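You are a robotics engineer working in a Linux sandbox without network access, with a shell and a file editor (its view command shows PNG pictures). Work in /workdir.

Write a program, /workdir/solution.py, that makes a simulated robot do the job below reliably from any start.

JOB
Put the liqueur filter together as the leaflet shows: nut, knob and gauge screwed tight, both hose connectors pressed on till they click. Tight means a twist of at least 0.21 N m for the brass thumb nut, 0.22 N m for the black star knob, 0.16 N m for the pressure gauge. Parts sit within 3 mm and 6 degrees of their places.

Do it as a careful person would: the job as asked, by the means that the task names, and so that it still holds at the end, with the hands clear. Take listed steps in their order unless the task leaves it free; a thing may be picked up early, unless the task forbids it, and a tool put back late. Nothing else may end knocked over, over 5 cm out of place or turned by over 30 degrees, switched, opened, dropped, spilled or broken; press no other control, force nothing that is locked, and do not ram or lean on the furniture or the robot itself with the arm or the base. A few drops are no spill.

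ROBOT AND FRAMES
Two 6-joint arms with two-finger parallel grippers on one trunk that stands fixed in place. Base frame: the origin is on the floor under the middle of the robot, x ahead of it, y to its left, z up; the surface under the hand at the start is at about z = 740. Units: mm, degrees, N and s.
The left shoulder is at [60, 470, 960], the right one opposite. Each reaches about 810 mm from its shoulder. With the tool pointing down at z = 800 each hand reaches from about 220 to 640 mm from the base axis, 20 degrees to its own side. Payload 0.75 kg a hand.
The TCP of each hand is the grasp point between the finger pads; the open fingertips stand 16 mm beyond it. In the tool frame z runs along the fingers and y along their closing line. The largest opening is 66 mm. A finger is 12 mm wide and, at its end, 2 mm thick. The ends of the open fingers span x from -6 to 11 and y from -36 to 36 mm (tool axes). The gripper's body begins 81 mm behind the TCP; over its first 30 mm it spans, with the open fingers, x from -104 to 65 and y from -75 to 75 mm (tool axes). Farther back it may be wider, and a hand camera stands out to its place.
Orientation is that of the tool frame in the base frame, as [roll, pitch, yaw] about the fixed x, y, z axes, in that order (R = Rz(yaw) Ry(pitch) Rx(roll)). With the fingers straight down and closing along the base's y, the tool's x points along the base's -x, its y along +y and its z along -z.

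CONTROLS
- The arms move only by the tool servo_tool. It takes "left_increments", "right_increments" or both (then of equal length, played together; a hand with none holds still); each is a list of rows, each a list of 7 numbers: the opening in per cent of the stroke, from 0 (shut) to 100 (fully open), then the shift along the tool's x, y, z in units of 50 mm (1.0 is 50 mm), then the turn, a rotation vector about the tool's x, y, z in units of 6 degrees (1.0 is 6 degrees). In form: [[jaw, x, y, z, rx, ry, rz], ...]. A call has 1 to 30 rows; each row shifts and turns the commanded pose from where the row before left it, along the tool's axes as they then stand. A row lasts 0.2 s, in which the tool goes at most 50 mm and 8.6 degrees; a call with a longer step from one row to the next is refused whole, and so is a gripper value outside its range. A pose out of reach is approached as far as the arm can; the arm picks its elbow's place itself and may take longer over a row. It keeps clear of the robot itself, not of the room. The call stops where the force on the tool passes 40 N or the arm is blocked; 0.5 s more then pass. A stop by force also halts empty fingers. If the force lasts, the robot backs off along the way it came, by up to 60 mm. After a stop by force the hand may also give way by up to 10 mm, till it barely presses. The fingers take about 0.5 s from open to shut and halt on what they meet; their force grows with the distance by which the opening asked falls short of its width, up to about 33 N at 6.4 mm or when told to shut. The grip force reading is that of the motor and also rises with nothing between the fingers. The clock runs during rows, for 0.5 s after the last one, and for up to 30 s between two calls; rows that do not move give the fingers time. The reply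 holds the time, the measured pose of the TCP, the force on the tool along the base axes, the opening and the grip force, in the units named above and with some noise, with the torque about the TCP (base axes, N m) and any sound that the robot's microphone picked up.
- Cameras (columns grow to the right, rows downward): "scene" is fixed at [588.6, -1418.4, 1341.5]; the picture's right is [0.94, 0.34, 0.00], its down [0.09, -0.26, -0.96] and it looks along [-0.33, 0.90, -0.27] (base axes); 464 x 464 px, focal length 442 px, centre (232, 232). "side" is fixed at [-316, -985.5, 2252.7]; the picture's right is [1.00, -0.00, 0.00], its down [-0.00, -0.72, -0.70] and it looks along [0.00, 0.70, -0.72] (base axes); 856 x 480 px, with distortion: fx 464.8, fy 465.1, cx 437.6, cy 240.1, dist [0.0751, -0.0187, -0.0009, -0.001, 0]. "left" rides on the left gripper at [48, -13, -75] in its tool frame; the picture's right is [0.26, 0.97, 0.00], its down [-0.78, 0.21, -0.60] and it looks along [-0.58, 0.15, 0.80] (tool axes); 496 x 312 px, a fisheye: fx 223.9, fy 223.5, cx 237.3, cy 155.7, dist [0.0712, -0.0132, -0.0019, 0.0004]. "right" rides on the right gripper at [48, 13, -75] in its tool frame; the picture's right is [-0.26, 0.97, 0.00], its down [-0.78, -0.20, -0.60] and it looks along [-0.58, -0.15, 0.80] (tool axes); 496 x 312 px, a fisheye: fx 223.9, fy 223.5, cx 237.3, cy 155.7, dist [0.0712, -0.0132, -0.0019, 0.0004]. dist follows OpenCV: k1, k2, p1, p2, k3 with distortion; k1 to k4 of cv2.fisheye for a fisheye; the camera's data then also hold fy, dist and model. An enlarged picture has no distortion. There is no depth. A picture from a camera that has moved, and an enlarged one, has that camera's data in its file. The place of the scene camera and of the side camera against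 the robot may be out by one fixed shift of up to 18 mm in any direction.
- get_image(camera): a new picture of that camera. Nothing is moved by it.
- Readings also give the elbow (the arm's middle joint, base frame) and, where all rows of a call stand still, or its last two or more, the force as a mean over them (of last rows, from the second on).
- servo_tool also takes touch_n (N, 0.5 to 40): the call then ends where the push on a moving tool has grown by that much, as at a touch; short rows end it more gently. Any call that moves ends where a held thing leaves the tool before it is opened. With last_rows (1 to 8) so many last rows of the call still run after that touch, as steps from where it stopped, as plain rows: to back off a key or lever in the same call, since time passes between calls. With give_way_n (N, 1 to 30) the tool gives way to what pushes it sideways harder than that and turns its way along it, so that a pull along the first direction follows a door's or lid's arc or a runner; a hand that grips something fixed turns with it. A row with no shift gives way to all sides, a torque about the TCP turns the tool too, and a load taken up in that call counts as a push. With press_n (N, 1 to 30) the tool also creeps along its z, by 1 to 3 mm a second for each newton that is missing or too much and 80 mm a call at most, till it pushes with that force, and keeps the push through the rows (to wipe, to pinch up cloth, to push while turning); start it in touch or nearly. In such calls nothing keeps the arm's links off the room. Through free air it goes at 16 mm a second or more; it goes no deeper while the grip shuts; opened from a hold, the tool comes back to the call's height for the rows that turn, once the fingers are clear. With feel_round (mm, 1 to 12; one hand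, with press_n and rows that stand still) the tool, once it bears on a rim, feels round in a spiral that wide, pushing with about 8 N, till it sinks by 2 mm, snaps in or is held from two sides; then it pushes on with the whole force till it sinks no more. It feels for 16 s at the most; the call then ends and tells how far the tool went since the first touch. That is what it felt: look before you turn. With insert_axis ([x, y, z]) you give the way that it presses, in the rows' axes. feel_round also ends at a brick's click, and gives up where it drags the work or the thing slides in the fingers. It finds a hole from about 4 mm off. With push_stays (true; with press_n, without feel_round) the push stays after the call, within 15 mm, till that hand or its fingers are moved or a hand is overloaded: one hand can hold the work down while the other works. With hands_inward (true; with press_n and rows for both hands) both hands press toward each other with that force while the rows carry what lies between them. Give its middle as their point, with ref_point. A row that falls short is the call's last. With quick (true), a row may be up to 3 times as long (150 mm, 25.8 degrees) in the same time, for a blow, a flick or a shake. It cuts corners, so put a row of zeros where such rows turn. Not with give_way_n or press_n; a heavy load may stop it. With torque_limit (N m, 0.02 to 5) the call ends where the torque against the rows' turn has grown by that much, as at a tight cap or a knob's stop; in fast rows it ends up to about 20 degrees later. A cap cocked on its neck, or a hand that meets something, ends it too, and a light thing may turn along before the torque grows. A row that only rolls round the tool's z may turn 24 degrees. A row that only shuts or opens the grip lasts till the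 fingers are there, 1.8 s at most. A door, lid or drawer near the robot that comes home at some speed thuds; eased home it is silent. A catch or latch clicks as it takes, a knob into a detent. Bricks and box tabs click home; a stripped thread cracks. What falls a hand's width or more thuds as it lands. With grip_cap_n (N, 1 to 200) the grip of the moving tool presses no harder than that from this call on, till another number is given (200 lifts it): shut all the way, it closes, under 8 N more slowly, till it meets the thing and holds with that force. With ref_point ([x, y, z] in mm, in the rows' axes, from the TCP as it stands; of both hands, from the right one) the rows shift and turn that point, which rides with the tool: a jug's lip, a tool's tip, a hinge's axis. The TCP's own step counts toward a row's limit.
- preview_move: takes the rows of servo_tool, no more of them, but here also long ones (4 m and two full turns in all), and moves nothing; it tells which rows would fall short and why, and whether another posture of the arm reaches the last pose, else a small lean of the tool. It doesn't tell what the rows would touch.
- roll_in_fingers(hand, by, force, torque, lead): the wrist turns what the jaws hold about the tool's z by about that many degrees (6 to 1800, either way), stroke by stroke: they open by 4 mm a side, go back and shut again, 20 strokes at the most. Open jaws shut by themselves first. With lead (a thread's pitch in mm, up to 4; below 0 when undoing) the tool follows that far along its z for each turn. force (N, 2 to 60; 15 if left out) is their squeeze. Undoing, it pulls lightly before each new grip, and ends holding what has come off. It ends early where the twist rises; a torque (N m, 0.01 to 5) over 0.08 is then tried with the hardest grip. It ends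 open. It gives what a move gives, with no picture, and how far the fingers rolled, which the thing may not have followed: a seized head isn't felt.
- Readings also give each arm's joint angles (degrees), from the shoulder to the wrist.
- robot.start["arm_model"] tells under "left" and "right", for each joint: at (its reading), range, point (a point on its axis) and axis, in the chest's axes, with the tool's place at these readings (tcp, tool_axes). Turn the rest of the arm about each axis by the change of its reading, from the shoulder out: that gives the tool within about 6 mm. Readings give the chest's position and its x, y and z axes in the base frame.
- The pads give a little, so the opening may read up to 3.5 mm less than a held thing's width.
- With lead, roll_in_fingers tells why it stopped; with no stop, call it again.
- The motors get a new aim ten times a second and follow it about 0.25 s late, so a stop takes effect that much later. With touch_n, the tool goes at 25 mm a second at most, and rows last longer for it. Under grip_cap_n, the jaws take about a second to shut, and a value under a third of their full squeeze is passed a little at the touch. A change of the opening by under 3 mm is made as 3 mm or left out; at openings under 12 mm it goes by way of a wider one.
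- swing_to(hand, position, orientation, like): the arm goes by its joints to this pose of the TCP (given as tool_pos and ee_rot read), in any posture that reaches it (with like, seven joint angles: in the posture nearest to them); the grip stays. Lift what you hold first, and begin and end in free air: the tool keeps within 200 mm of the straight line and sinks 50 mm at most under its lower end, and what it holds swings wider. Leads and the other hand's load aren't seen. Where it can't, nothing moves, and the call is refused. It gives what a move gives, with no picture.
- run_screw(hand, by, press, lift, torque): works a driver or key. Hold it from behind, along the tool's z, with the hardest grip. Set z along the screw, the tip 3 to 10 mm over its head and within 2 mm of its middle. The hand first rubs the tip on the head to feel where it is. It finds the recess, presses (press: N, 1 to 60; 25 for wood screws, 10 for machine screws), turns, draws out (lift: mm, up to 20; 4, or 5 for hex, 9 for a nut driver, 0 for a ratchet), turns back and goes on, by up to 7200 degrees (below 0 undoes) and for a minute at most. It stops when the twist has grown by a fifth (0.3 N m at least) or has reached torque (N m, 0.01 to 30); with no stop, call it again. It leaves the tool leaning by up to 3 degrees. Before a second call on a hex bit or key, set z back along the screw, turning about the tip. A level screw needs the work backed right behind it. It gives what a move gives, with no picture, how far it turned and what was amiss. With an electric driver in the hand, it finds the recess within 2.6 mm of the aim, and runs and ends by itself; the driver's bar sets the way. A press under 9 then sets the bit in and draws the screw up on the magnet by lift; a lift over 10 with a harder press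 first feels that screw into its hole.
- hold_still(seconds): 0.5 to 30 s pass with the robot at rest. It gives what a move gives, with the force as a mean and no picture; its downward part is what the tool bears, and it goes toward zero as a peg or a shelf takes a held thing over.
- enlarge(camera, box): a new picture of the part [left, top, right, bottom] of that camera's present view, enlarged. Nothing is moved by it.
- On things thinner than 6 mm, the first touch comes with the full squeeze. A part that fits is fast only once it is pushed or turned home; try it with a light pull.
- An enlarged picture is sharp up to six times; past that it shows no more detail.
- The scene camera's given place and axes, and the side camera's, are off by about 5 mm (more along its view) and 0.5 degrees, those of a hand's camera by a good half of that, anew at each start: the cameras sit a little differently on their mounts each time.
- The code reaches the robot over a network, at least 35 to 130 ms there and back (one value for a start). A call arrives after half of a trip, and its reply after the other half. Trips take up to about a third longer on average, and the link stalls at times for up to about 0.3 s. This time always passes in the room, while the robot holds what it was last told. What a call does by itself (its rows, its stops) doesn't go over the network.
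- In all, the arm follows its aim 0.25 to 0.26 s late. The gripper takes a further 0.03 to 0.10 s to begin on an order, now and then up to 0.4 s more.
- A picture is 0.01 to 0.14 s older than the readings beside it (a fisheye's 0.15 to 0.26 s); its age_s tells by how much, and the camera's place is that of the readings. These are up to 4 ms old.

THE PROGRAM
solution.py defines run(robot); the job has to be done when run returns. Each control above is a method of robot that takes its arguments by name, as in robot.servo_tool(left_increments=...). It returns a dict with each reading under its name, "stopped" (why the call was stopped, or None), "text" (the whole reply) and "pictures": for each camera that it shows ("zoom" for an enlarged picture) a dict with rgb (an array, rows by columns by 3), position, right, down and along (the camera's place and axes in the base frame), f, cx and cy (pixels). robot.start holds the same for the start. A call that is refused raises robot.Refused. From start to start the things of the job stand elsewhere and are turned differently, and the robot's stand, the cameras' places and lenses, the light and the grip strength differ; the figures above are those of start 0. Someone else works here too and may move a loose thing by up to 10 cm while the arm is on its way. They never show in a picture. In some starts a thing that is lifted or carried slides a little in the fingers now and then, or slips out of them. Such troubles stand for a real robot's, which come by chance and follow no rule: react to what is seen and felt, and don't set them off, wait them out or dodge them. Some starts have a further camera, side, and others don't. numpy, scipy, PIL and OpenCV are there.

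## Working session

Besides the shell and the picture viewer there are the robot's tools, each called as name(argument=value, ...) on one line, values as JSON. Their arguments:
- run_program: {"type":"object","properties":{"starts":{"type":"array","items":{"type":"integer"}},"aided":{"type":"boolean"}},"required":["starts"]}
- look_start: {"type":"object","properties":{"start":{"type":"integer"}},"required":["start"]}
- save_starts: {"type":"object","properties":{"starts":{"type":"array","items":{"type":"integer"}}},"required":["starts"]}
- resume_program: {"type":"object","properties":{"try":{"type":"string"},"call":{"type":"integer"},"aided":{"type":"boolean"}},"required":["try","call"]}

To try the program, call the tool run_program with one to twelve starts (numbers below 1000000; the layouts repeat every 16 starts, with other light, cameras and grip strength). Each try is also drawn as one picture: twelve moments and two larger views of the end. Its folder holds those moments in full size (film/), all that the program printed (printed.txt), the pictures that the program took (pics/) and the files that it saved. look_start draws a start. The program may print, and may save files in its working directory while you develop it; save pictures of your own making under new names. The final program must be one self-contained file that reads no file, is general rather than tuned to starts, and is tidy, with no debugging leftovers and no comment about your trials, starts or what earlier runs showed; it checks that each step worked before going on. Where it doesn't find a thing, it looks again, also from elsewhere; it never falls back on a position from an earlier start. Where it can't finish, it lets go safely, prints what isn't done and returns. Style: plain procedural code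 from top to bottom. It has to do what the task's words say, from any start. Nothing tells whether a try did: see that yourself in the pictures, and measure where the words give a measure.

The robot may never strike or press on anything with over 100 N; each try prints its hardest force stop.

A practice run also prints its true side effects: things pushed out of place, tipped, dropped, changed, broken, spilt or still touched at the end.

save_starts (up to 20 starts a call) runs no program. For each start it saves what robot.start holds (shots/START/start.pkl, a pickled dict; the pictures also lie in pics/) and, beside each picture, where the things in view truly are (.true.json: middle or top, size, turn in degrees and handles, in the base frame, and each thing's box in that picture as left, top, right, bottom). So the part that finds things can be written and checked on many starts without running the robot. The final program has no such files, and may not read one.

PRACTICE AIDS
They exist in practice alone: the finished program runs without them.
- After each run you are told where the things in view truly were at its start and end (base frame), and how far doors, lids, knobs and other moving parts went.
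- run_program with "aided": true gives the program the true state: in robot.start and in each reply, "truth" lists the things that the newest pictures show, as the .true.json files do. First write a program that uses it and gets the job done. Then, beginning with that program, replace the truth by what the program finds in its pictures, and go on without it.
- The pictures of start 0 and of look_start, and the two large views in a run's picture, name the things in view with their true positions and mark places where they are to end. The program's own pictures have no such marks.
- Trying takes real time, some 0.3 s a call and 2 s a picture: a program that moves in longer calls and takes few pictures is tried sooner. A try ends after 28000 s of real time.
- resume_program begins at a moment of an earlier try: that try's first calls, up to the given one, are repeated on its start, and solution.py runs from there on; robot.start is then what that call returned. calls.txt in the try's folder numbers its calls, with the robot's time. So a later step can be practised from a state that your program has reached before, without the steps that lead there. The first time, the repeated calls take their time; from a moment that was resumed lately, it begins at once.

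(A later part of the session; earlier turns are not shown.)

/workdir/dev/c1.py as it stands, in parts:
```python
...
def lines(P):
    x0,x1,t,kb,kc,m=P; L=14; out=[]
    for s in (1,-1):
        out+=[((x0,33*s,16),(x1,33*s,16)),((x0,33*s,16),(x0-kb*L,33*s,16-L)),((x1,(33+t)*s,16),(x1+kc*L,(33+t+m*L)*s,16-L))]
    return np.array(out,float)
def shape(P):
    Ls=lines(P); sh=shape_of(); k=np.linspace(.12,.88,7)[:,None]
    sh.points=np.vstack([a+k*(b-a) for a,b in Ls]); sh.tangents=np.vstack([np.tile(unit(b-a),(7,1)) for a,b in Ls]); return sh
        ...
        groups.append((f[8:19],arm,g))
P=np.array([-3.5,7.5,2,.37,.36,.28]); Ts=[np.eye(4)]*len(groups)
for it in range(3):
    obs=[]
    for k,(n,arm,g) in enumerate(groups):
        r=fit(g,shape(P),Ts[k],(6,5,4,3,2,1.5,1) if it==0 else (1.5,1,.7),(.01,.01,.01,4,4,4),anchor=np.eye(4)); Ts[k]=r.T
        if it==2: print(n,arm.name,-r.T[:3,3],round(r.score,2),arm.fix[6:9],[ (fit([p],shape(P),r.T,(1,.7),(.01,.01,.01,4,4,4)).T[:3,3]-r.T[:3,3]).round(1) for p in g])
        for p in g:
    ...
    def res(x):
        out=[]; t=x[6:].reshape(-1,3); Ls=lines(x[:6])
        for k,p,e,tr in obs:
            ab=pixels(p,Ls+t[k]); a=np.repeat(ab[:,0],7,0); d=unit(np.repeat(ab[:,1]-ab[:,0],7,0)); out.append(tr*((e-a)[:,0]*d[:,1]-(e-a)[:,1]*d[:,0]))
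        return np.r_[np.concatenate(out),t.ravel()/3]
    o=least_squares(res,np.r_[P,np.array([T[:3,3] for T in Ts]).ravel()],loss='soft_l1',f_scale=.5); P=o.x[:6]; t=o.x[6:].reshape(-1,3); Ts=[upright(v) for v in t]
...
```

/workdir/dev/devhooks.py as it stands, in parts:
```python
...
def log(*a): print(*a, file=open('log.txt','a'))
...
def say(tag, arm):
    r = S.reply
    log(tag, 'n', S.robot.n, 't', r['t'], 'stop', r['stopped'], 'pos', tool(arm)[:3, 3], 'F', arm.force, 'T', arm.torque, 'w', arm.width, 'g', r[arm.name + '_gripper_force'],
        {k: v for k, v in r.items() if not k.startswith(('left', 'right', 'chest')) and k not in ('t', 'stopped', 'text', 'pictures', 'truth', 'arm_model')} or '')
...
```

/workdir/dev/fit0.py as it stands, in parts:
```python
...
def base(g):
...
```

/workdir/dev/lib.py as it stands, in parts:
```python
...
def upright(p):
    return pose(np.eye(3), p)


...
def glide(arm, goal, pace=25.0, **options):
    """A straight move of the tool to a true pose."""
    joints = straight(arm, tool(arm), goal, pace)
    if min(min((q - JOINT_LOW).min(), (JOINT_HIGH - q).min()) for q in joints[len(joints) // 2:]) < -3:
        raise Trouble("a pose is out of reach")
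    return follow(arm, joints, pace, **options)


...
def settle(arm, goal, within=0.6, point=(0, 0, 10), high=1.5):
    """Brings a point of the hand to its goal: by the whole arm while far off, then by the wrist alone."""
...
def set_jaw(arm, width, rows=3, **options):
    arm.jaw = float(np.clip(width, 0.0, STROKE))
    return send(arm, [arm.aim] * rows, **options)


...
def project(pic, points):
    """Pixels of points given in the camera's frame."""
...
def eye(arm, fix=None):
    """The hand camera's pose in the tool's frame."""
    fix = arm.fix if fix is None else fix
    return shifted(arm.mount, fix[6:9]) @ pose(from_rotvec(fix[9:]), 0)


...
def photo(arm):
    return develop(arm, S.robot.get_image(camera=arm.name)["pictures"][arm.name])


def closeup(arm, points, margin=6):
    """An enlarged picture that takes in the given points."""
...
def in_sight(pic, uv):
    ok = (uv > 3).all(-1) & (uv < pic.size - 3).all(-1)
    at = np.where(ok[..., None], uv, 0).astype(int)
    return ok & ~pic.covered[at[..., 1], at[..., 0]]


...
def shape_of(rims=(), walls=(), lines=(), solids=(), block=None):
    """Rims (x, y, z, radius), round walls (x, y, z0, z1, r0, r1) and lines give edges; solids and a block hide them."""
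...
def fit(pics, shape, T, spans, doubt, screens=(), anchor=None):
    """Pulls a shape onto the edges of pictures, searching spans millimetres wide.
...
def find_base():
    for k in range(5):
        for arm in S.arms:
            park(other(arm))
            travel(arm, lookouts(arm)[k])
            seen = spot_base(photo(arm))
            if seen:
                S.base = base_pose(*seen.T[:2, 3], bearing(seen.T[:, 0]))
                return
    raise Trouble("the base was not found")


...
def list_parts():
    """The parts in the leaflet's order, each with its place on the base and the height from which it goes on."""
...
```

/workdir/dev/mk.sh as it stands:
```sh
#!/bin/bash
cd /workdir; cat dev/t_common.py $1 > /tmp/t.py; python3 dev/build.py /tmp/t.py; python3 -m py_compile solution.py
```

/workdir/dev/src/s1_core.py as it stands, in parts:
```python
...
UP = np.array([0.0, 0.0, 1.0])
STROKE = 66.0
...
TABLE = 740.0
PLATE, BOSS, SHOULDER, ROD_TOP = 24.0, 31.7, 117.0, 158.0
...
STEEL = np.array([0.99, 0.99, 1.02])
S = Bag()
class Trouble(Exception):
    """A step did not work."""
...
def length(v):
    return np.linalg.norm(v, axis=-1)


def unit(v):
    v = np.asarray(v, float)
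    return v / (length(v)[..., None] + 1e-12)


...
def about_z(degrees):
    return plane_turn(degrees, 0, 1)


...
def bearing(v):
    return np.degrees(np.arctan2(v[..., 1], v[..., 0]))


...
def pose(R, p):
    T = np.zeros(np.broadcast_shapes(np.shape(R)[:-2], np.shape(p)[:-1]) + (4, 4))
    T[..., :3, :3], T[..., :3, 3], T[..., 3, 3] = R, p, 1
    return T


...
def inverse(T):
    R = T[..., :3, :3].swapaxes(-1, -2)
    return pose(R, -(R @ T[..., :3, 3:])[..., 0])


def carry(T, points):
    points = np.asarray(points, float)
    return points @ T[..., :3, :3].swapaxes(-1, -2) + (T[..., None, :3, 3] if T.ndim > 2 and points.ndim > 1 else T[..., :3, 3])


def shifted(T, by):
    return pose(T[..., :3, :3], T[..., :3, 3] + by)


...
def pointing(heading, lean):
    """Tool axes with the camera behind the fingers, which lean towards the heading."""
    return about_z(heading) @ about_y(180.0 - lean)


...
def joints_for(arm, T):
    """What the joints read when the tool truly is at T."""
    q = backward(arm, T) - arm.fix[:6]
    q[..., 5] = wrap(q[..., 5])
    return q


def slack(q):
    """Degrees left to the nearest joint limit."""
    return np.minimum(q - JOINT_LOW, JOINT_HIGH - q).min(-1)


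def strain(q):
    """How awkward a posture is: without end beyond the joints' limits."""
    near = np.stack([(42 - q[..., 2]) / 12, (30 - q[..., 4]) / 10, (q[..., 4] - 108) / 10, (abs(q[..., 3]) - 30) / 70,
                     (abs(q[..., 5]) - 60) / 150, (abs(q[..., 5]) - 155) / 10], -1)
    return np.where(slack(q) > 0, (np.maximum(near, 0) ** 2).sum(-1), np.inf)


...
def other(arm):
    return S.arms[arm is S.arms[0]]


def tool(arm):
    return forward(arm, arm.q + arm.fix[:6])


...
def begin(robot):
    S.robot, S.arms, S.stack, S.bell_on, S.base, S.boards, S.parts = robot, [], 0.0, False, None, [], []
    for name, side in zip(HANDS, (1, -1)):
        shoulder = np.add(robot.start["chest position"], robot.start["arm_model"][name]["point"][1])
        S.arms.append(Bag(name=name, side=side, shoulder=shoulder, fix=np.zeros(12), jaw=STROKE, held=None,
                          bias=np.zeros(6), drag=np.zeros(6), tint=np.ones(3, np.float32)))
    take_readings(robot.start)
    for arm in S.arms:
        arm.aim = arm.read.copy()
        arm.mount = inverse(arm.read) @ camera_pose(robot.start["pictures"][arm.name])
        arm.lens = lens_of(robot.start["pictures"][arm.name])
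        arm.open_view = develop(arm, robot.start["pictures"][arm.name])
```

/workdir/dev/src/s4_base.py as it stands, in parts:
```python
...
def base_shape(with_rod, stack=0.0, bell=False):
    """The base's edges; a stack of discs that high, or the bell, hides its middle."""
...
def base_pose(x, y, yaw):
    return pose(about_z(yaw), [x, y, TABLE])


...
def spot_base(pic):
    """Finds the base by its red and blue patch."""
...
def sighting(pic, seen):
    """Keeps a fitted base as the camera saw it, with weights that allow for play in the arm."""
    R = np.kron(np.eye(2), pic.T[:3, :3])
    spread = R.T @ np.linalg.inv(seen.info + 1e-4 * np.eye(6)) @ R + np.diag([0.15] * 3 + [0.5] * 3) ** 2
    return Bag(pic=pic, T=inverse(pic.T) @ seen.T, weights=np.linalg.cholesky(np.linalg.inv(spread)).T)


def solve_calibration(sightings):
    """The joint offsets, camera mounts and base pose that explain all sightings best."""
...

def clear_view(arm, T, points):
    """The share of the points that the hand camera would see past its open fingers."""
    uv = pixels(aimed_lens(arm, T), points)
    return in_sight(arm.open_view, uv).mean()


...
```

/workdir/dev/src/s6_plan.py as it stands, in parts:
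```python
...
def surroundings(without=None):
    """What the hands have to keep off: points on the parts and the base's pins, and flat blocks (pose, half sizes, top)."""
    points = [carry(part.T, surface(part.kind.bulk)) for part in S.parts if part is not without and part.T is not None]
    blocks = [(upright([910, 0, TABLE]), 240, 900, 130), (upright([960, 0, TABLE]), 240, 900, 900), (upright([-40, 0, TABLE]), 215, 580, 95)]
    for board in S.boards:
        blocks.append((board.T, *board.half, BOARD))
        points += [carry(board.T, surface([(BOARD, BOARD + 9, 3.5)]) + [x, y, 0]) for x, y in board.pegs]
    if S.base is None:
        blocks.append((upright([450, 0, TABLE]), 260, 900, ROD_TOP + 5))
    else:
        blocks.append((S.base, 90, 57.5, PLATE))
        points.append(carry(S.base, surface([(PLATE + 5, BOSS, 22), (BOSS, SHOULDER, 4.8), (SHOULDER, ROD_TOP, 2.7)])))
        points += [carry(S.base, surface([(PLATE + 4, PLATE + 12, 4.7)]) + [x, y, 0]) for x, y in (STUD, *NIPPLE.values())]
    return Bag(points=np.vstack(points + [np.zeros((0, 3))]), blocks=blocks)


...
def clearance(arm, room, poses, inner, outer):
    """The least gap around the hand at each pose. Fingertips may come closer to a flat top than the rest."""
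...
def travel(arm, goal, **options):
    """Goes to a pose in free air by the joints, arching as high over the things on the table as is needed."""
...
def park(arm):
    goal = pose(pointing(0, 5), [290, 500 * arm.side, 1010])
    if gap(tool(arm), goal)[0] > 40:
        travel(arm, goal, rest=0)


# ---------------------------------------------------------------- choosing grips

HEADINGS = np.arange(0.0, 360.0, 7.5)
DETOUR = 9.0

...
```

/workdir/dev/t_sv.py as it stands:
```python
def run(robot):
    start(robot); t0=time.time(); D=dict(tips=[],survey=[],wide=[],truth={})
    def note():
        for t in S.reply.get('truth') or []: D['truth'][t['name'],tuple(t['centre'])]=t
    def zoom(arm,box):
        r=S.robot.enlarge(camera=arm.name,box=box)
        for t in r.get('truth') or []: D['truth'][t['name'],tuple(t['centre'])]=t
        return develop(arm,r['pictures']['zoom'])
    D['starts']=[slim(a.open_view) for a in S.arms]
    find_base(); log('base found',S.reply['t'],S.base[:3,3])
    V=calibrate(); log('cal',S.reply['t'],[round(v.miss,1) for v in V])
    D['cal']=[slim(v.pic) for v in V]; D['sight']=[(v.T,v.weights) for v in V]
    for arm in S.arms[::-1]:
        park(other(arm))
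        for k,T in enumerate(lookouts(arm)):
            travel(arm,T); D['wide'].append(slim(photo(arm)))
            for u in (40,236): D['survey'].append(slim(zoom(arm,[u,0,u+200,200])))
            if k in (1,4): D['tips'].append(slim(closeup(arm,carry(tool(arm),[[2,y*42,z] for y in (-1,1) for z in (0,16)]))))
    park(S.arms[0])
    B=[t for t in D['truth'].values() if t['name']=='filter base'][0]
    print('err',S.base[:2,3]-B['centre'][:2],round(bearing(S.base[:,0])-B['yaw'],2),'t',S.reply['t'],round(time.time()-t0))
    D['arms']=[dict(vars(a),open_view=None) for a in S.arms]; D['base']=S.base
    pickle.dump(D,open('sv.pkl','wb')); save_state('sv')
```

View /workdir/dev/v.png

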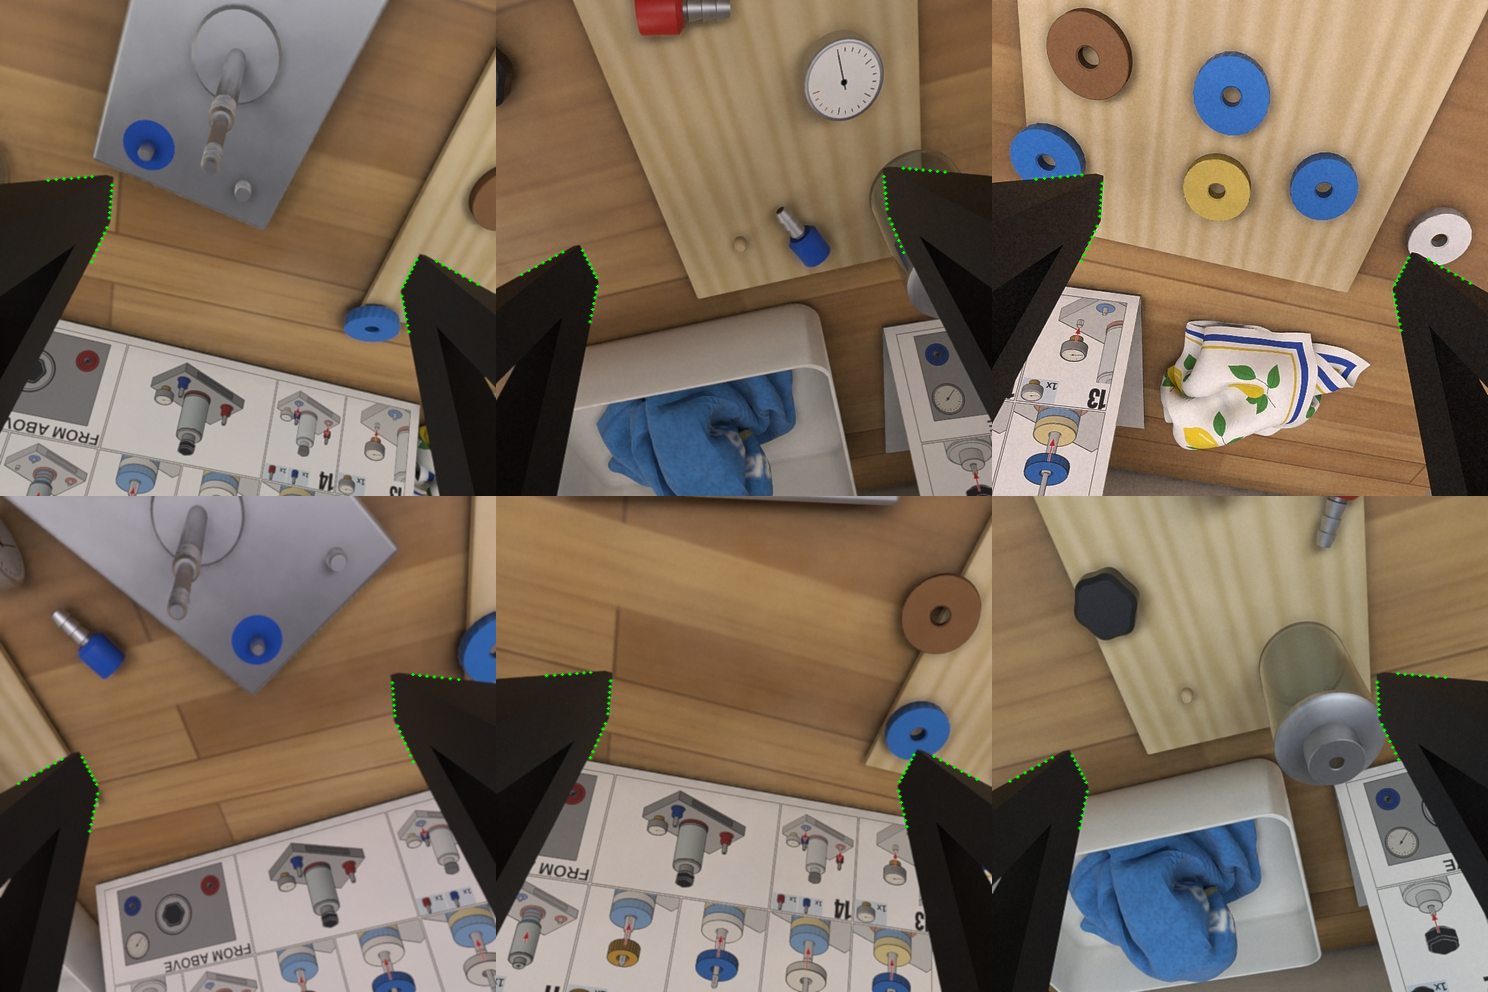

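```bash
cd /workdir/dev; python3 - <<'E'
s=open('c1.py').read()
s=s.replace("x0,x1,t,kb,kc,m=P;","x0,x1,t,kb,kc,m,Y=P;").replace("33*s","Y*s").replace("(33+t","(Y+t")
s=s.replace("P=np.array([-3.5,7.5,2,.37,.36,.28])","P=np.array([-1.5,8.1,2.8,.3,.2,.42,33])").replace("x[6:]","x[7:]").replace("x[:6]","x[:7]").replace("o.x[:6]","o.x[:7]")
s=s.replace("r=fit(g,shape(P),Ts[k],(6,5,4,3,2,1.5,1) if it==0 else (1.5,1,.7),(.01,.01,.01,4,4,4),anchor=np.eye(4)); Ts[k]=r.T",
"r=max((fit(g,shape(P),T,(5,4,3,2,1.5,1) if it==0 else (1.5,1,.7),(.01,.01,.01,6,6,6),anchor=np.eye(4)) for T in ([upright([x,y,0]) for x in (-4,0,4) for y in (-3,3)] if it==0 else [Ts[k]])),key=lambda r:r.score); Ts[k]=r.T")
s=s.replace("range(3)","range(5)").replace("if it==2: print(n,arm.name,-r.T[:3,3],round(r.score,2),arm.fix[6:9],[ (fit([p],shape(P),r.T,(1,.7),(.01,.01,.01,4,4,4)).T[:3,3]-r.T[:3,3]).round(1) for p in g])","if it==4: print(n,arm.name,-r.T[:3,3],round(r.score,2),arm.fix[6:9]+r.T[:3,3])")
open('c1.py','w').write(s)
E
python3 c1.py
```

```text
[-1.09  8.4   2.71  0.19  0.21  0.42 32.67] [ 0.26  0.81 -0.43] [2.78 2.21 3.25] 0.38718218307580243 44
[-1.09  8.4   2.69  0.19  0.2   0.43 32.67] [ 0.26  0.81 -0.43] [2.78 2.21 3.25] 0.38872486230362835 44
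[-1.09  8.4   2.69  0.19  0.2   0.43 32.67] [ 0.26  0.81 -0.43] [2.78 2.21 3.25] 0.3867272071077812 44
[-1.09  8.4   2.71  0.19  0.21  0.42 32.67] [ 0.26  0.81 -0.43] [2.78 2.21 3.25] 0.385643912890798 44
013_start16 left [ 2.48 -0.03 -3.93] 0.85 [ 0.72  0.25 -3.04]
013_start16 right [ 1.25  1.92 -5.12] 0.82 [ 0.99  0.25 -0.27]
013_start17 left [ 1.68  1.02 -0.12] 0.9 [ 0.49 -0.32 -3.77]
013_start17 right [0.34 0.79 2.86] 0.84 [-0.18  0.43 -4.92]
014_start18 left [-0.25 -1.08  0.08] 0.82 [ 1.12  0.51 -3.51]
014_start18 right [-1.85 -1.62  4.88] 0.9 [ 0.83  0.05 -4.03]
014_start19 left [ 1.4  -0.42 -4.01] 0.86 [ 1.34 -1.05 -4.14]
014_start19 right [-7.31 -4.33  8.37] 0.91 [ 0.99  1.58 -4.77]
014_start20 left [-0.21  0.8  -0.16] 0.86 [ 1.94 -1.09 -3.71]
014_start20 right [ 1.11  3.46 -0.75] 0.8 [ 0.81  0.89 -2.49]
014_start21 left [ 1.81 -0.23  0.24] 0.86 [ 1.14 -0.71 -3.75]
014_start21 right [-1.3  -2.63  1.64] 0.83 [ 1.19  0.75 -3.67]
014_start23 left [ 3.93 -0.3  -2.38] 0.89 [ 0.23 -0.09 -4.18]
014_start23 right [-1.21 -3.65  4.72] 0.88 [ 0.65  1.49 -5.03]
014_start24 left [-1.04 -1.04 -1.36] 0.85 [ 1.04 -2.13 -3.74]
014_start24 right [-4.26 -3.78  3.49] 0.93 [ 1.83  2.06 -4.78]
014_start25 left [ 2.46  1.51 -3.2 ] 0.9 [ 2.4  -1.67 -1.93]
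014_start25 right [ 4.4   1.55 -1.95] 0.8 [ 1.18  1.07 -4.03]
014_start26 left [ 0.18 -1.52  0.53] 0.74 [ 1.65 -0.27 -3.41]
014_start26 right [-4.37 -0.02  1.24] 0.71 [ 1.07  1.05 -3.75]
014_start30 left [-1.18 -2.43  0.22] 0.86 [ 1.55 -1.66 -2.11]
014_start30 right [-3.63 -5.7   3.87] 0.66 [ 0.77  1.61 -5.4 ]
[-1.09  8.4   2.71  0.19  0.21  0.42 32.67] [ 0.26  0.81 -0.43] [2.78 2.21 3.25] 0.38583844859756466 44
```

```bash
cd /workdir; python3 - <<'E'
p='dev/src/s4_base.py'; s=open(p).read()
a=s.index('def clear_view'); 
s=s[:a]+'''def clear_view(arm, poses, points):
    """The share of the points that the hand camera would see past its open fingers."""
    return in_sight(arm.open_view, project(arm.lens, carry(inverse(poses @ eye(arm)), points))).mean(-1)


def viewpoints(arm, marks, far, share=1.0):
    """Reachable poses in free air, about that far from the marks, from which the hand camera sees them."""
    middle, draw, count = marks.mean(0), np.random.default_rng(0).uniform, 6000
    R = pointing(bearing(middle - arm.shoulder) + draw(-70, 70, count), draw(-12, 45, count)) @ about_z(draw(-130, 130, count))
    poses = pose(R, middle - (R @ draw([[-0.35], [-0.15], [0.7]], [[0.15], [0.15], [1.3]], (count, 3, 1)))[..., 0] * far)
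    joints = joints_for(arm, poses)
    poses = poses[(slack(joints) > 8) & (abs(joints[:, 3]) < 70) & (clear_view(arm, poses, marks) >= share)][:400]
    return poses[clearance(arm, surroundings(), poses, STROKE, STROKE) > 28] if len(poses) else poses


def look_down_on(marks, far, arms, shun=()):
    """Brings one of the hand cameras steeply over the marks, well away from the shunned points of view."""
    best = None
    for arm in arms:
        poses = viewpoints(arm, marks, far)
        if len(poses):
            cameras, joints = (poses @ eye(arm))[:, :3, 3], joints_for(arm, poses)
            cost = 12 * (1 - unit(cameras - marks.mean(0))[:, 2]) + strain(joints) + abs(joints - arm.q).max(1) / 120
            for point in shun:
                cost += 5 * np.maximum(0, 1 - length(cameras - point) / (0.7 * far))
            if best is None or cost.min() < best[0]:
                best = cost.min(), arm, poses[cost.argmin()]
    if best is None:
        return None
    take_turn(best[1])
    travel(best[1], best[2])
    return best[1]


def find_base(around_here):
    """Looks for the base at one place after another."""
    for x, y in around_here:
        marks = np.array([[x + dx, y + dy, TABLE + PLATE] for dx in (-105, 0, 105) for dy in (-105, 0, 105)])
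        for arm in sorted(S.arms, key=lambda arm: -y * arm.side):
            seen = look_down_on(marks, 270, [arm]) and spot_base(photo(arm))
            if seen:
                S.base = base_pose(*seen.T[:2, 3], bearing(seen.T[:, 0]))
                return
    raise Trouble("the base was not found")


def calibration_views(arm, count):
    """Widely differing poses from which the hand camera sees the whole base."""
    marks = carry(S.base, [[x, y, PLATE] for x in (-85, 0, 85) for y in (-52, -28, 52)] + [[0, 0, ROD_TOP]])
    poses = viewpoints(arm, marks, 185, 0.85)
    poses = poses[clear_view(arm, poses, marks[1::6]) == 1] if len(poses) else poses
    if len(poses) < count:
        raise Trouble("the base can't be seen from within reach")
    joints = joints_for(arm, poses) * [1.5, 1, 0.7, 1, 1, 0.4]
    chosen = [int(np.argmin(length(joints - joints.mean(0))))]
    while len(chosen) < count:
        chosen.append(int(length(joints[:, None] - joints[chosen]).min(1).argmax()))
    return [poses[k] for k in sorted(chosen, key=lambda k: joints[k, 5])]


def seat_camera(arm, pics):
    """Finds how the camera sits on the hand from the outline of the open fingertips."""
    lines = [((x0, side * y0, 16), (x1, side * y1, z1)) for side in (1, -1)
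             for x0, y0, x1, y1, z1 in ((-1.1, 32.67, 8.4, 32.67, 16), (-1.1, 32.67, -3.8, 32.67, 2), (8.4, 35.4, 11.3, 41.3, 2))]
    for pic in pics:
        pic.T, pic.covered = arm.mount, np.zeros_like(pic.covered)
        pic.soft = np.repeat(2 * np.clip(cv2.GaussianBlur(pic.rgb.max(2).astype(np.float32), (0, 0), 0.8), 45, 125)[..., None], 3, 2)
    fits = [fit(pics, shape_of(lines=lines), upright([x, y, 0]), (5, 4, 3, 2, 1.5, 1, 0.7), (0.01, 0.01, 0.01, 6, 6, 6), anchor=np.eye(4))
            for x in (-5, 0, 5) for y in (-3, 3)]
    best = max(fits, key=lambda seen: seen.score)
    if best.score > 0.5:
        arm.seat = -best.T[:3, 3]


def calibrate():
    """Learns where the hands and their cameras truly are by looking at the base from many sides."""
    sightings, greys = [], []
    for arm in S.arms:
        take_turn(arm)
        tips = []
        for k, T in enumerate(calibration_views(arm, 8)):
            travel(arm, T, rest=3)
            seen = spot_base(photo(arm))
            if k % 3 == 0:
                tips.append(closeup(arm, carry(tool(arm), [[2, y, z] for y in (-44, 44) for z in (0, 16)])))
            if seen is None:
                continue
            greys += [(arm, colour) for colour in seen.grey if 60 < colour.max() < 235]
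            close = closeup(arm, carry(seen.T, [[x, y, PLATE] for x in (-90, 90) for y in (-58, 58)] + [[0, 0, ROD_TOP]]))
            seen = fit([close], base_shape(False), seen.T, (3, 2, 1, 1), (3, 3, 3, 8, 8, 8))
            if seen.score > 0.4:
                sightings.append(sighting(close, seen))
        if sum(view.pic.arm is arm for view in sightings) < 4:
            raise Trouble("the base could not be seen well enough")
        seat_camera(arm, tips)
        grey = np.median([colour / colour.mean() for who, colour in greys if who is arm] + [np.ones(3)], axis=0)
        arm.tint = (grey / STEEL).astype(np.float32)
    for spans in ((3, 2, 1.5, 1), (1.5, 1, 0.7)):
        solve_calibration(sightings)
        sightings = [sighting(view.pic, fit([view.pic], base_shape(True), S.base, spans, (0.7, 0.7, 0.7, 3, 3, 3)))
                     for view in sightings]
    solve_calibration(sightings)
    return sightings


def lookouts(arm):
    """Poses from which a hand camera overlooks its half of the table."""
    return [pose(pointing(0, 6), [x, y * arm.side, 975]) for x, y in ((300, 120), (470, 130), (390, 250), (475, 370), (300, 370))]
'''
open(p,'w').write(s)
p='dev/src/s6_plan.py'; s=open(p).read()
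s=s.replace('''    if S.base is None:
        blocks.append''','''    if not S.parts:
        blocks.append''')
s=s.replace('''        travel(arm, goal, rest=0)
''','''        travel(arm, goal, rest=0)


def take_turn(arm):
    """Gets the other hand out of the way."""
    park(other(arm))
''')
open(p,'w').write(s)
p='dev/src/s1_core.py'; s=open(p).read()
s=s.replace("fix=np.zeros(12), jaw","fix=np.zeros(12), seat=np.zeros(3), jaw")
open(p,'w').write(s)
E
python3 - <<'E'
p='/workdir/dev/t_sv.py'; s=open(p).read()
s=s.replace("find_base();","find_base([(430,0),(430,130),(430,-130)]);")
s=s.replace("    park(S.arms[0])\n","""    B=[t for t in D['truth'].values() if t['name']=='filter base'][0]
    S.parts=list_parts()
    for arm in S.arms:
        take_turn(arm); set_jaw(arm,6)
        spots=[carry(S.base,[-60,28,PLATE])]
        if length((spots[0]-arm.shoulder)[:2])>575: spots=[]
        spots.append(np.array([250,arm.side*430,TABLE]))
        for p in spots:
            R=pointing(bearing(p-carry(S.base,[0,0,0]))+90,0)
            R=min((R,R@about_z(180)),key=lambda R:strain(joints_for(arm,pose(R,p+UP*60))))
            T=pose(R,p+UP*26)
            if slack(joints_for(arm,T))<0 or clearance(arm,surroundings(),T[None],6,6)[0]<5: log('skip'); continue
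            travel(arm,shifted(T,UP*190)); glide(arm,T,30); settle(arm,T,1); glide(arm,shifted(T,-UP*24),2,free=False,touch_n=4); say('touch',arm)
            log('TIP',arm.name,'plate' if p[2]>750 else 'table',(carry(tool(arm),[3,0,16])[2]-p[2]).round(2),'fix-seat',arm.fix[6:9]-arm.seat)
            glide(arm,shifted(T,UP*190),35)
        set_jaw(arm,66)
    park(S.arms[1]); S.parts=[]
""")
open(p,'w').write(s)
E
dev/mk.sh dev/t_sv.py
```

```text
(no output)
```

run_program(starts=[22,27,28,29,31], aided=true)

```text
start 22: the program crashed; ended at 139 s after 127 calls; force stops 0; side effects: none; picture: runs/015_start22/film.png
truly, at the start (base frame, mm): filter base middle [399.0, -15.0, 819.0], turned 1.0 degrees; red seal ring middle [349.0, 300.0, 752.0], turned -85.0 degrees; blue spacer disc middle [404.0, 442.0, 745.0], turned 136.0 degrees; brown filter pad middle [488.0, 199.0, 754.0], turned -17.0 degrees; blue spacer disc middle [555.0, 213.0, 754.0], turned -4.0 degrees; yellow filter pad middle [575.0, 284.0, 754.0], turned 132.0 degrees; blue spacer disc middle [494.0, 289.0, 754.0], turned 92.0 degrees; white filter pad middle [509.0, 445.0, 745.0], turned -39.0 degrees; blue spacer disc middle [382.0, 178.0, 754.0], turned -25.0 degrees; clear filter bell middle [293.0, -320.0, 769.0], turned -65.0 degrees; brass thumb nut middle [592.0, -275.0, 755.0], turned 18.0 degrees; black star knob middle [453.0, -281.0, 759.0], turned -67.0 degrees; pressure gauge middle [556.0, -196.0, 765.0], turned -33.0 degrees; red hose connector middle [574.0, -133.0, 753.0], turned 140.0 degrees; blue hose connector middle [500.0, -133.0, 753.0], turned 35.0 degrees; disc board middle [478.0, 265.0, 744.0], turned -90.0 degrees
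truly, at the end (base frame, mm): filter base middle [399.0, -15.0, 819.0], turned 1.0 degrees; red seal ring middle [349.0, 300.0, 752.0], turned -85.0 degrees; blue spacer disc middle [404.0, 442.0, 745.0], turned 136.0 degrees; brown filter pad middle [488.0, 199.0, 754.0], turned -17.0 degrees; blue spacer disc middle [555.0, 213.0, 754.0], turned -4.0 degrees; yellow filter pad middle [575.0, 284.0, 754.0], turned 132.0 degrees; blue spacer disc middle [494.0, 289.0, 754.0], turned 92.0 degrees; white filter pad middle [509.0, 445.0, 745.0], turned -39.0 degrees; blue spacer disc middle [382.0, 178.0, 754.0], turned -25.0 degrees; clear filter bell middle [293.0, -320.0, 769.0], turned -65.0 degrees; brass thumb nut middle [592.0, -275.0, 755.0], turned 18.0 degrees; black star knob middle [453.0, -281.0, 759.0], turned -67.0 degrees; pressure gauge middle [556.0, -196.0, 765.0], turned -33.0 degrees; red hose connector middle [574.0, -133.0, 753.0], turned 140.0 degrees; blue hose connector middle [500.0, -133.0, 753.0], turned 35.0 degrees; fittings board middle [478.0, -225.0, 749.0], turned -90.0 degrees
Traceback (most recent call last):
  File "solution.py", line 1146, in run
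    travel(arm,shifted(T,UP*190)); glide(arm,T,30); settle(arm,T,1); glide(arm,shifted(T,-UP*24),2,free=False,touch_n=4); say('touch',arm)
                                                                     ~~~~~^^^^^^^^^^^^^^^^^^^^^^^^^^^^^^^^^^^^^^^^^^^^^^
  File "solution.py", line 279, in glide
    raise Trouble("a pose is out of reach")
<run_path>.Trouble: a pose is out of reach

start 27: the program crashed; ended at 116 s after 111 calls; force stops 0; side effects: none; picture: runs/015_start27/film.png
truly, at the start (base frame, mm): filter base middle [456.0, -16.0, 819.0], turned 174.0 degrees; red seal ring middle [388.0, 260.0, 753.0], turned 158.0 degrees; blue spacer disc middle [490.0, 388.0, 753.0], turned -140.0 degrees; brown filter pad middle [478.0, 185.0, 754.0], turned -90.0 degrees; blue spacer disc middle [596.0, 176.0, 754.0], turned -35.0 degrees; yellow filter pad middle [560.0, 265.0, 754.0], turned -90.0 degrees; blue spacer disc middle [483.0, 302.0, 754.0], turned -74.0 degrees; white filter pad middle [396.0, 345.0, 754.0], turned -90.0 degrees; blue spacer disc middle [371.0, 170.0, 754.0], turned 126.0 degrees; clear filter bell middle [588.0, -53.0, 769.0], turned 153.0 degrees; brass thumb nut middle [494.0, -171.0, 755.0], turned -81.0 degrees; black star knob middle [452.0, -290.0, 759.0], turned -134.0 degrees; pressure gauge middle [545.0, -281.0, 765.0], turned -135.0 degrees; red hose connector middle [425.0, -160.0, 760.0], turned -135.0 degrees; blue hose connector middle [369.0, -149.0, 760.0], turned -35.0 degrees; disc board middle [478.0, 265.0, 744.0], turned -90.0 degrees
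truly, at the end (base frame, mm): filter base middle [456.0, -16.0, 819.0], turned 174.0 degrees; red seal ring middle [388.0, 260.0, 753.0], turned 158.0 degrees; blue spacer disc middle [490.0, 388.0, 753.0], turned -140.0 degrees; brown filter pad middle [478.0, 185.0, 754.0], turned -90.0 degrees; blue spacer disc middle [596.0, 176.0, 754.0], turned -35.0 degrees; yellow filter pad middle [560.0, 265.0, 754.0], turned -90.0 degrees; blue spacer disc middle [483.0, 302.0, 754.0], turned -74.0 degrees; white filter pad middle [396.0, 345.0, 754.0], turned -90.0 degrees; blue spacer disc middle [371.0, 170.0, 754.0], turned 126.0 degrees; clear filter bell middle [588.0, -53.0, 769.0], turned 153.0 degrees; brass thumb nut middle [494.0, -171.0, 755.0], turned -81.0 degrees; black star knob middle [452.0, -290.0, 759.0], turned -134.0 degrees; pressure gauge middle [545.0, -281.0, 765.0], turned -135.0 degrees; red hose connector middle [425.0, -160.0, 760.0], turned -135.0 degrees; blue hose connector middle [369.0, -149.0, 760.0], turned -35.0 degrees; disc board middle [478.0, 265.0, 744.0], turned -90.0 degrees
Traceback (most recent call last):
  File "solution.py", line 1146, in run
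    travel(arm,shifted(T,UP*190)); glide(arm,T,30); settle(arm,T,1); glide(arm,shifted(T,-UP*24),2,free=False,touch_n=4); say('touch',arm)
                                                                     ~~~~~^^^^^^^^^^^^^^^^^^^^^^^^^^^^^^^^^^^^^^^^^^^^^^
  File "solution.py", line 279, in glide
    raise Trouble("a pose is out of reach")
<run_path>.Trouble: a pose is out of reach

start 28: the program ran to its end; ended at 141 s after 128 calls; force stops 0; side effects: none; picture: runs/015_start28/film.png
truly, at the start (base frame, mm): filter base middle [416.0, -46.0, 819.0], turned 157.0 degrees; red seal ring middle [346.0, 215.0, 753.0], turned -90.0 degrees; blue spacer disc middle [483.0, 343.0, 752.0], turned -104.0 degrees; brown filter pad middle [428.0, 135.0, 754.0], turned -90.0 degrees; blue spacer disc middle [543.0, 126.0, 754.0], turned -92.0 degrees; yellow filter pad middle [289.0, 373.0, 745.0], turned 131.0 degrees; blue spacer disc middle [428.0, 215.0, 754.0], turned -90.0 degrees; white filter pad middle [415.0, 338.0, 753.0], turned -114.0 degrees; blue spacer disc middle [349.0, 123.0, 754.0], turned 96.0 degrees; clear filter bell middle [514.0, -266.0, 804.0], turned -23.0 degrees; brass thumb nut middle [300.0, -250.0, 752.0], turned -88.0 degrees; black star knob middle [402.0, -440.0, 750.0], turned -110.0 degrees; pressure gauge middle [437.0, -256.0, 765.0], turned 93.0 degrees; red hose connector middle [423.0, -311.0, 760.0], turned -139.0 degrees; blue hose connector middle [445.0, -164.0, 751.0], turned 91.0 degrees; disc board middle [428.0, 215.0, 744.0], turned -90.0 degrees
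truly, at the end (base frame, mm): filter base middle [416.0, -46.0, 819.0], turned 157.0 degrees; red seal ring middle [346.0, 215.0, 753.0], turned -90.0 degrees; blue spacer disc middle [483.0, 343.0, 752.0], turned -104.0 degrees; brown filter pad middle [428.0, 135.0, 754.0], turned -90.0 degrees; blue spacer disc middle [543.0, 126.0, 754.0], turned -92.0 degrees; yellow filter pad middle [289.0, 373.0, 745.0], turned 131.0 degrees; blue spacer disc middle [428.0, 215.0, 754.0], turned -90.0 degrees; white filter pad middle [415.0, 338.0, 753.0], turned -114.0 degrees; blue spacer disc middle [349.0, 123.0, 754.0], turned 96.0 degrees; clear filter bell middle [514.0, -266.0, 804.0], turned -23.0 degrees; brass thumb nut middle [300.0, -250.0, 752.0], turned -88.0 degrees; black star knob middle [402.0, -440.0, 750.0], turned -110.0 degrees; pressure gauge middle [437.0, -256.0, 765.0], turned 93.0 degrees; red hose connector middle [423.0, -311.0, 760.0], turned -139.0 degrees; blue hose connector middle [445.0, -164.0, 751.0], turned 91.0 degrees; fittings board middle [432.0, -274.0, 749.0], turned -93.0 degrees
err [ 2.9  -2.34] -0.35 t 140.8 132

start 29: the program crashed; ended at 140 s after 123 calls; force stops 0; side effects: none; picture: runs/015_start29/film.png
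truly, at the start (base frame, mm): filter base middle [376.0, 6.0, 819.0], turned 155.0 degrees; red seal ring middle [310.0, 272.0, 753.0], turned -151.0 degrees; blue spacer disc middle [420.0, 441.0, 745.0], turned -112.0 degrees; brown filter pad middle [466.0, 159.0, 754.0], turned 64.0 degrees; blue spacer disc middle [544.0, 157.0, 754.0], turned -111.0 degrees; yellow filter pad middle [321.0, 385.0, 754.0], turned 135.0 degrees; blue spacer disc middle [430.0, 269.0, 754.0], turned -91.0 degrees; white filter pad middle [427.0, 329.0, 754.0], turned -83.0 degrees; blue spacer disc middle [350.0, 147.0, 753.0], turned 164.0 degrees; clear filter bell middle [444.0, -162.0, 804.0], turned 86.0 degrees; brass thumb nut middle [298.0, -236.0, 753.0], turned -21.0 degrees; black star knob middle [446.0, -378.0, 750.0], turned 94.0 degrees; pressure gauge middle [465.0, -241.0, 765.0], turned -27.0 degrees; red hose connector middle [406.0, -221.0, 760.0], turned 114.0 degrees; blue hose connector middle [376.0, -171.0, 760.0], turned 132.0 degrees; disc board middle [430.0, 269.0, 744.0], turned -91.0 degrees
truly, at the end (base frame, mm): filter base middle [376.0, 6.0, 819.0], turned 155.0 degrees; red seal ring middle [310.0, 272.0, 753.0], turned -151.0 degrees; blue spacer disc middle [420.0, 441.0, 745.0], turned -112.0 degrees; brown filter pad middle [466.0, 159.0, 754.0], turned 64.0 degrees; blue spacer disc middle [544.0, 157.0, 754.0], turned -111.0 degrees; yellow filter pad middle [321.0, 385.0, 754.0], turned 135.0 degrees; blue spacer disc middle [430.0, 269.0, 754.0], turned -91.0 degrees; white filter pad middle [427.0, 329.0, 754.0], turned -83.0 degrees; blue spacer disc middle [350.0, 147.0, 753.0], turned 164.0 degrees; clear filter bell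 middle [444.0, -162.0, 804.0], turned 86.0 degrees; brass thumb nut middle [298.0, -236.0, 753.0], turned -21.0 degrees; black star knob middle [446.0, -378.0, 750.0], turned 94.0 degrees; pressure gauge middle [465.0, -241.0, 765.0], turned -27.0 degrees; red hose connector middle [406.0, -221.0, 760.0], turned 114.0 degrees; blue hose connector middle [376.0, -171.0, 760.0], turned 132.0 degrees; fittings board middle [428.0, -225.0, 749.0], turned -90.0 degrees
Traceback (most recent call last):
  File "solution.py", line 1146, in run
    travel(arm,shifted(T,UP*190)); glide(arm,T,30); settle(arm,T,1); glide(arm,shifted(T,-UP*24),2,free=False,touch_n=4); say('touch',arm)
                                                                     ~~~~~^^^^^^^^^^^^^^^^^^^^^^^^^^^^^^^^^^^^^^^^^^^^^^
  File "solution.py", line 279, in glide
    raise Trouble("a pose is out of reach")
<run_path>.Trouble: a pose is out of reach

start 31: the program ran to its end; ended at 143 s after 130 calls; force stops 0; side effects: none; picture: runs/015_start31/film.png
truly, at the start (base frame, mm): filter base middle [348.0, -27.0, 819.0], turned 177.0 degrees; red seal ring middle [278.0, 222.0, 749.0], turned -96.0 degrees; blue spacer disc middle [411.0, 313.0, 754.0], turned 125.0 degrees; brown filter pad middle [430.0, 154.0, 754.0], turned -11.0 degrees; blue spacer disc middle [540.0, 101.0, 754.0], turned 17.0 degrees; yellow filter pad middle [510.0, 215.0, 754.0], turned -90.0 degrees; blue spacer disc middle [428.0, 215.0, 754.0], turned -90.0 degrees; white filter pad middle [542.0, 276.0, 754.0], turned -3.0 degrees; blue spacer disc middle [346.0, 135.0, 754.0], turned -90.0 degrees; clear filter bell middle [518.0, -191.0, 804.0], turned -71.0 degrees; brass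 thumb nut middle [381.0, -220.0, 755.0], turned 114.0 degrees; black star knob middle [483.0, -416.0, 750.0], turned -89.0 degrees; pressure gauge middle [313.0, -250.0, 765.0], turned -7.0 degrees; red hose connector middle [329.0, -172.0, 751.0], turned 103.0 degrees; blue hose connector middle [307.0, -305.0, 760.0], turned 19.0 degrees; disc board middle [428.0, 215.0, 744.0], turned -90.0 degrees
truly, at the end (base frame, mm): filter base middle [348.0, -27.0, 819.0], turned 177.0 degrees; red seal ring middle [278.0, 222.0, 749.0], turned -96.0 degrees; blue spacer disc middle [411.0, 313.0, 754.0], turned 125.0 degrees; brown filter pad middle [430.0, 154.0, 754.0], turned -11.0 degrees; blue spacer disc middle [540.0, 101.0, 754.0], turned 17.0 degrees; yellow filter pad middle [510.0, 215.0, 754.0], turned -90.0 degrees; blue spacer disc middle [428.0, 215.0, 754.0], turned -90.0 degrees; white filter pad middle [542.0, 276.0, 754.0], turned -3.0 degrees; blue spacer disc middle [346.0, 135.0, 754.0], turned -90.0 degrees; clear filter bell middle [518.0, -191.0, 804.0], turned -71.0 degrees; brass thumb nut middle [381.0, -220.0, 755.0], turned 114.0 degrees; black star knob middle [483.0, -416.0, 750.0], turned -89.0 degrees; pressure gauge middle [313.0, -250.0, 765.0], turned -7.0 degrees; red hose connector middle [329.0, -172.0, 751.0], turned 103.0 degrees; blue hose connector middle [307.0, -305.0, 760.0], turned 19.0 degrees; fittings board middle [428.0, -275.0, 749.0], turned -90.0 degrees
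err [ 7.47 -5.92] -0.29 t 142.6 133
```

```bash
cd /workdir; grep -h -E "TIP|base found|skip" runs/015_*/log.txt; grep -h touch runs/015_*/log.txt | cut -c1-260 | head -4
```

```text
base found 3.8 [403.47  -7.65 740.  ]
skip
TIP left table 0.93 fix-seat [ 1.26  0.1  -5.17]
skip
base found 4.7 [477.8  -14.82 740.  ]
base found 4.2 [418.53 -40.37 740.  ]
TIP left table 0.31 fix-seat [ 0.49 -1.69 -4.29]
skip
TIP right table 0.05 fix-seat [ 1.05  0.49 -5.25]
base found 4.5 [364.43   2.56 740.  ]
TIP left table -0.64 fix-seat [ 1.15 -0.38 -4.19]
skip
base found 4.4 [354.61  -0.05 740.  ]
TIP left table 1.01 fix-seat [ 0.41  0.29 -2.99]
skip
TIP right table 1.29 fix-seat [ 0.69 -1.22 -4.64]
touch n 115 t 121.0 stop stopped in row 15 (left hand): the force on the tool changed by as much as was asked; the commanded pose now lies on the row's line, as far along as the tool got pos [251.78 429.61 756.95] F [1.2 1.1 3.4] T [ 0.03 -0.06  0.04] w 5.0 g 
touch n 115 t 118.0 stop stopped in row 6 (left hand): the force on the tool changed by as much as was asked; the commanded pose now lies on the row's line, as far along as the tool got pos [247.4  430.34 756.28] F [0.6 0.9 3.5] T [ 0.02 -0.03  0.03] w 5.0 g 0
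touch n 125 t 135.2 stop stopped in row 10 (right hand): the force on the tool changed by as much as was asked; the commanded pose now lies on the row's line, as far along as the tool got pos [ 248.92 -431.71  756.05] F [-0.9  0.7 10.8] T [-0.02  0.11  0.03] w
touch n 112 t 123.1 stop stopped in row 10 (left hand): the force on the tool changed by as much as was asked; the commanded pose now lies on the row's line, as far along as the tool got pos [247.57 429.87 755.34] F [1.4 1.1 2. ] T [ 0.   -0.04  0.01] w 5.3 g 
```

```bash
cd /workdir/dev; python3 - <<'E'
s=open('c1.py').read()
s=s.replace("t.ravel()/3]","(t+np.array([a.fix[6:9] for _,a,_ in groups])).ravel()/1]").replace("01[34]_","01[345]_").replace("if it==4: print","if it==9: print")
s+="\nd=t+np.array([a.fix[6:9] for _,a,_ in groups]); print(d.mean(0),d.std(0), (d[:,1]*[a.side for _,a,_ in groups]).mean())\n"
open('c1.py','w').write(s)
E
python3 c1.py
```

```text
[-2.22  7.68  2.83  0.19  0.21  0.42 34.07] [-0.72  0.55  3.58] [2.79 2.27 3.43] 0.3817426170432269 52
[-2.22  7.67  2.84  0.19  0.21  0.42 34.07] [-0.72  0.55  3.58] [2.79 2.27 3.43] 0.3852755607116136 52
[-2.22  7.67  2.84  0.19  0.21  0.42 34.07] [-0.72  0.55  3.58] [2.79 2.27 3.43] 0.3855729132399266 52
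[-2.22  7.68  2.83  0.19  0.21  0.42 34.07] [-0.72  0.55  3.58] [2.79 2.27 3.43] 0.3846873943051987 52
[-2.22  7.67  2.84  0.19  0.21  0.42 34.07] [-0.72  0.55  3.58] [2.79 2.27 3.43] 0.3853031785180048 52
[0.02 0.06 0.12] [0.57 0.91 1.19] -0.23222585984709815
```

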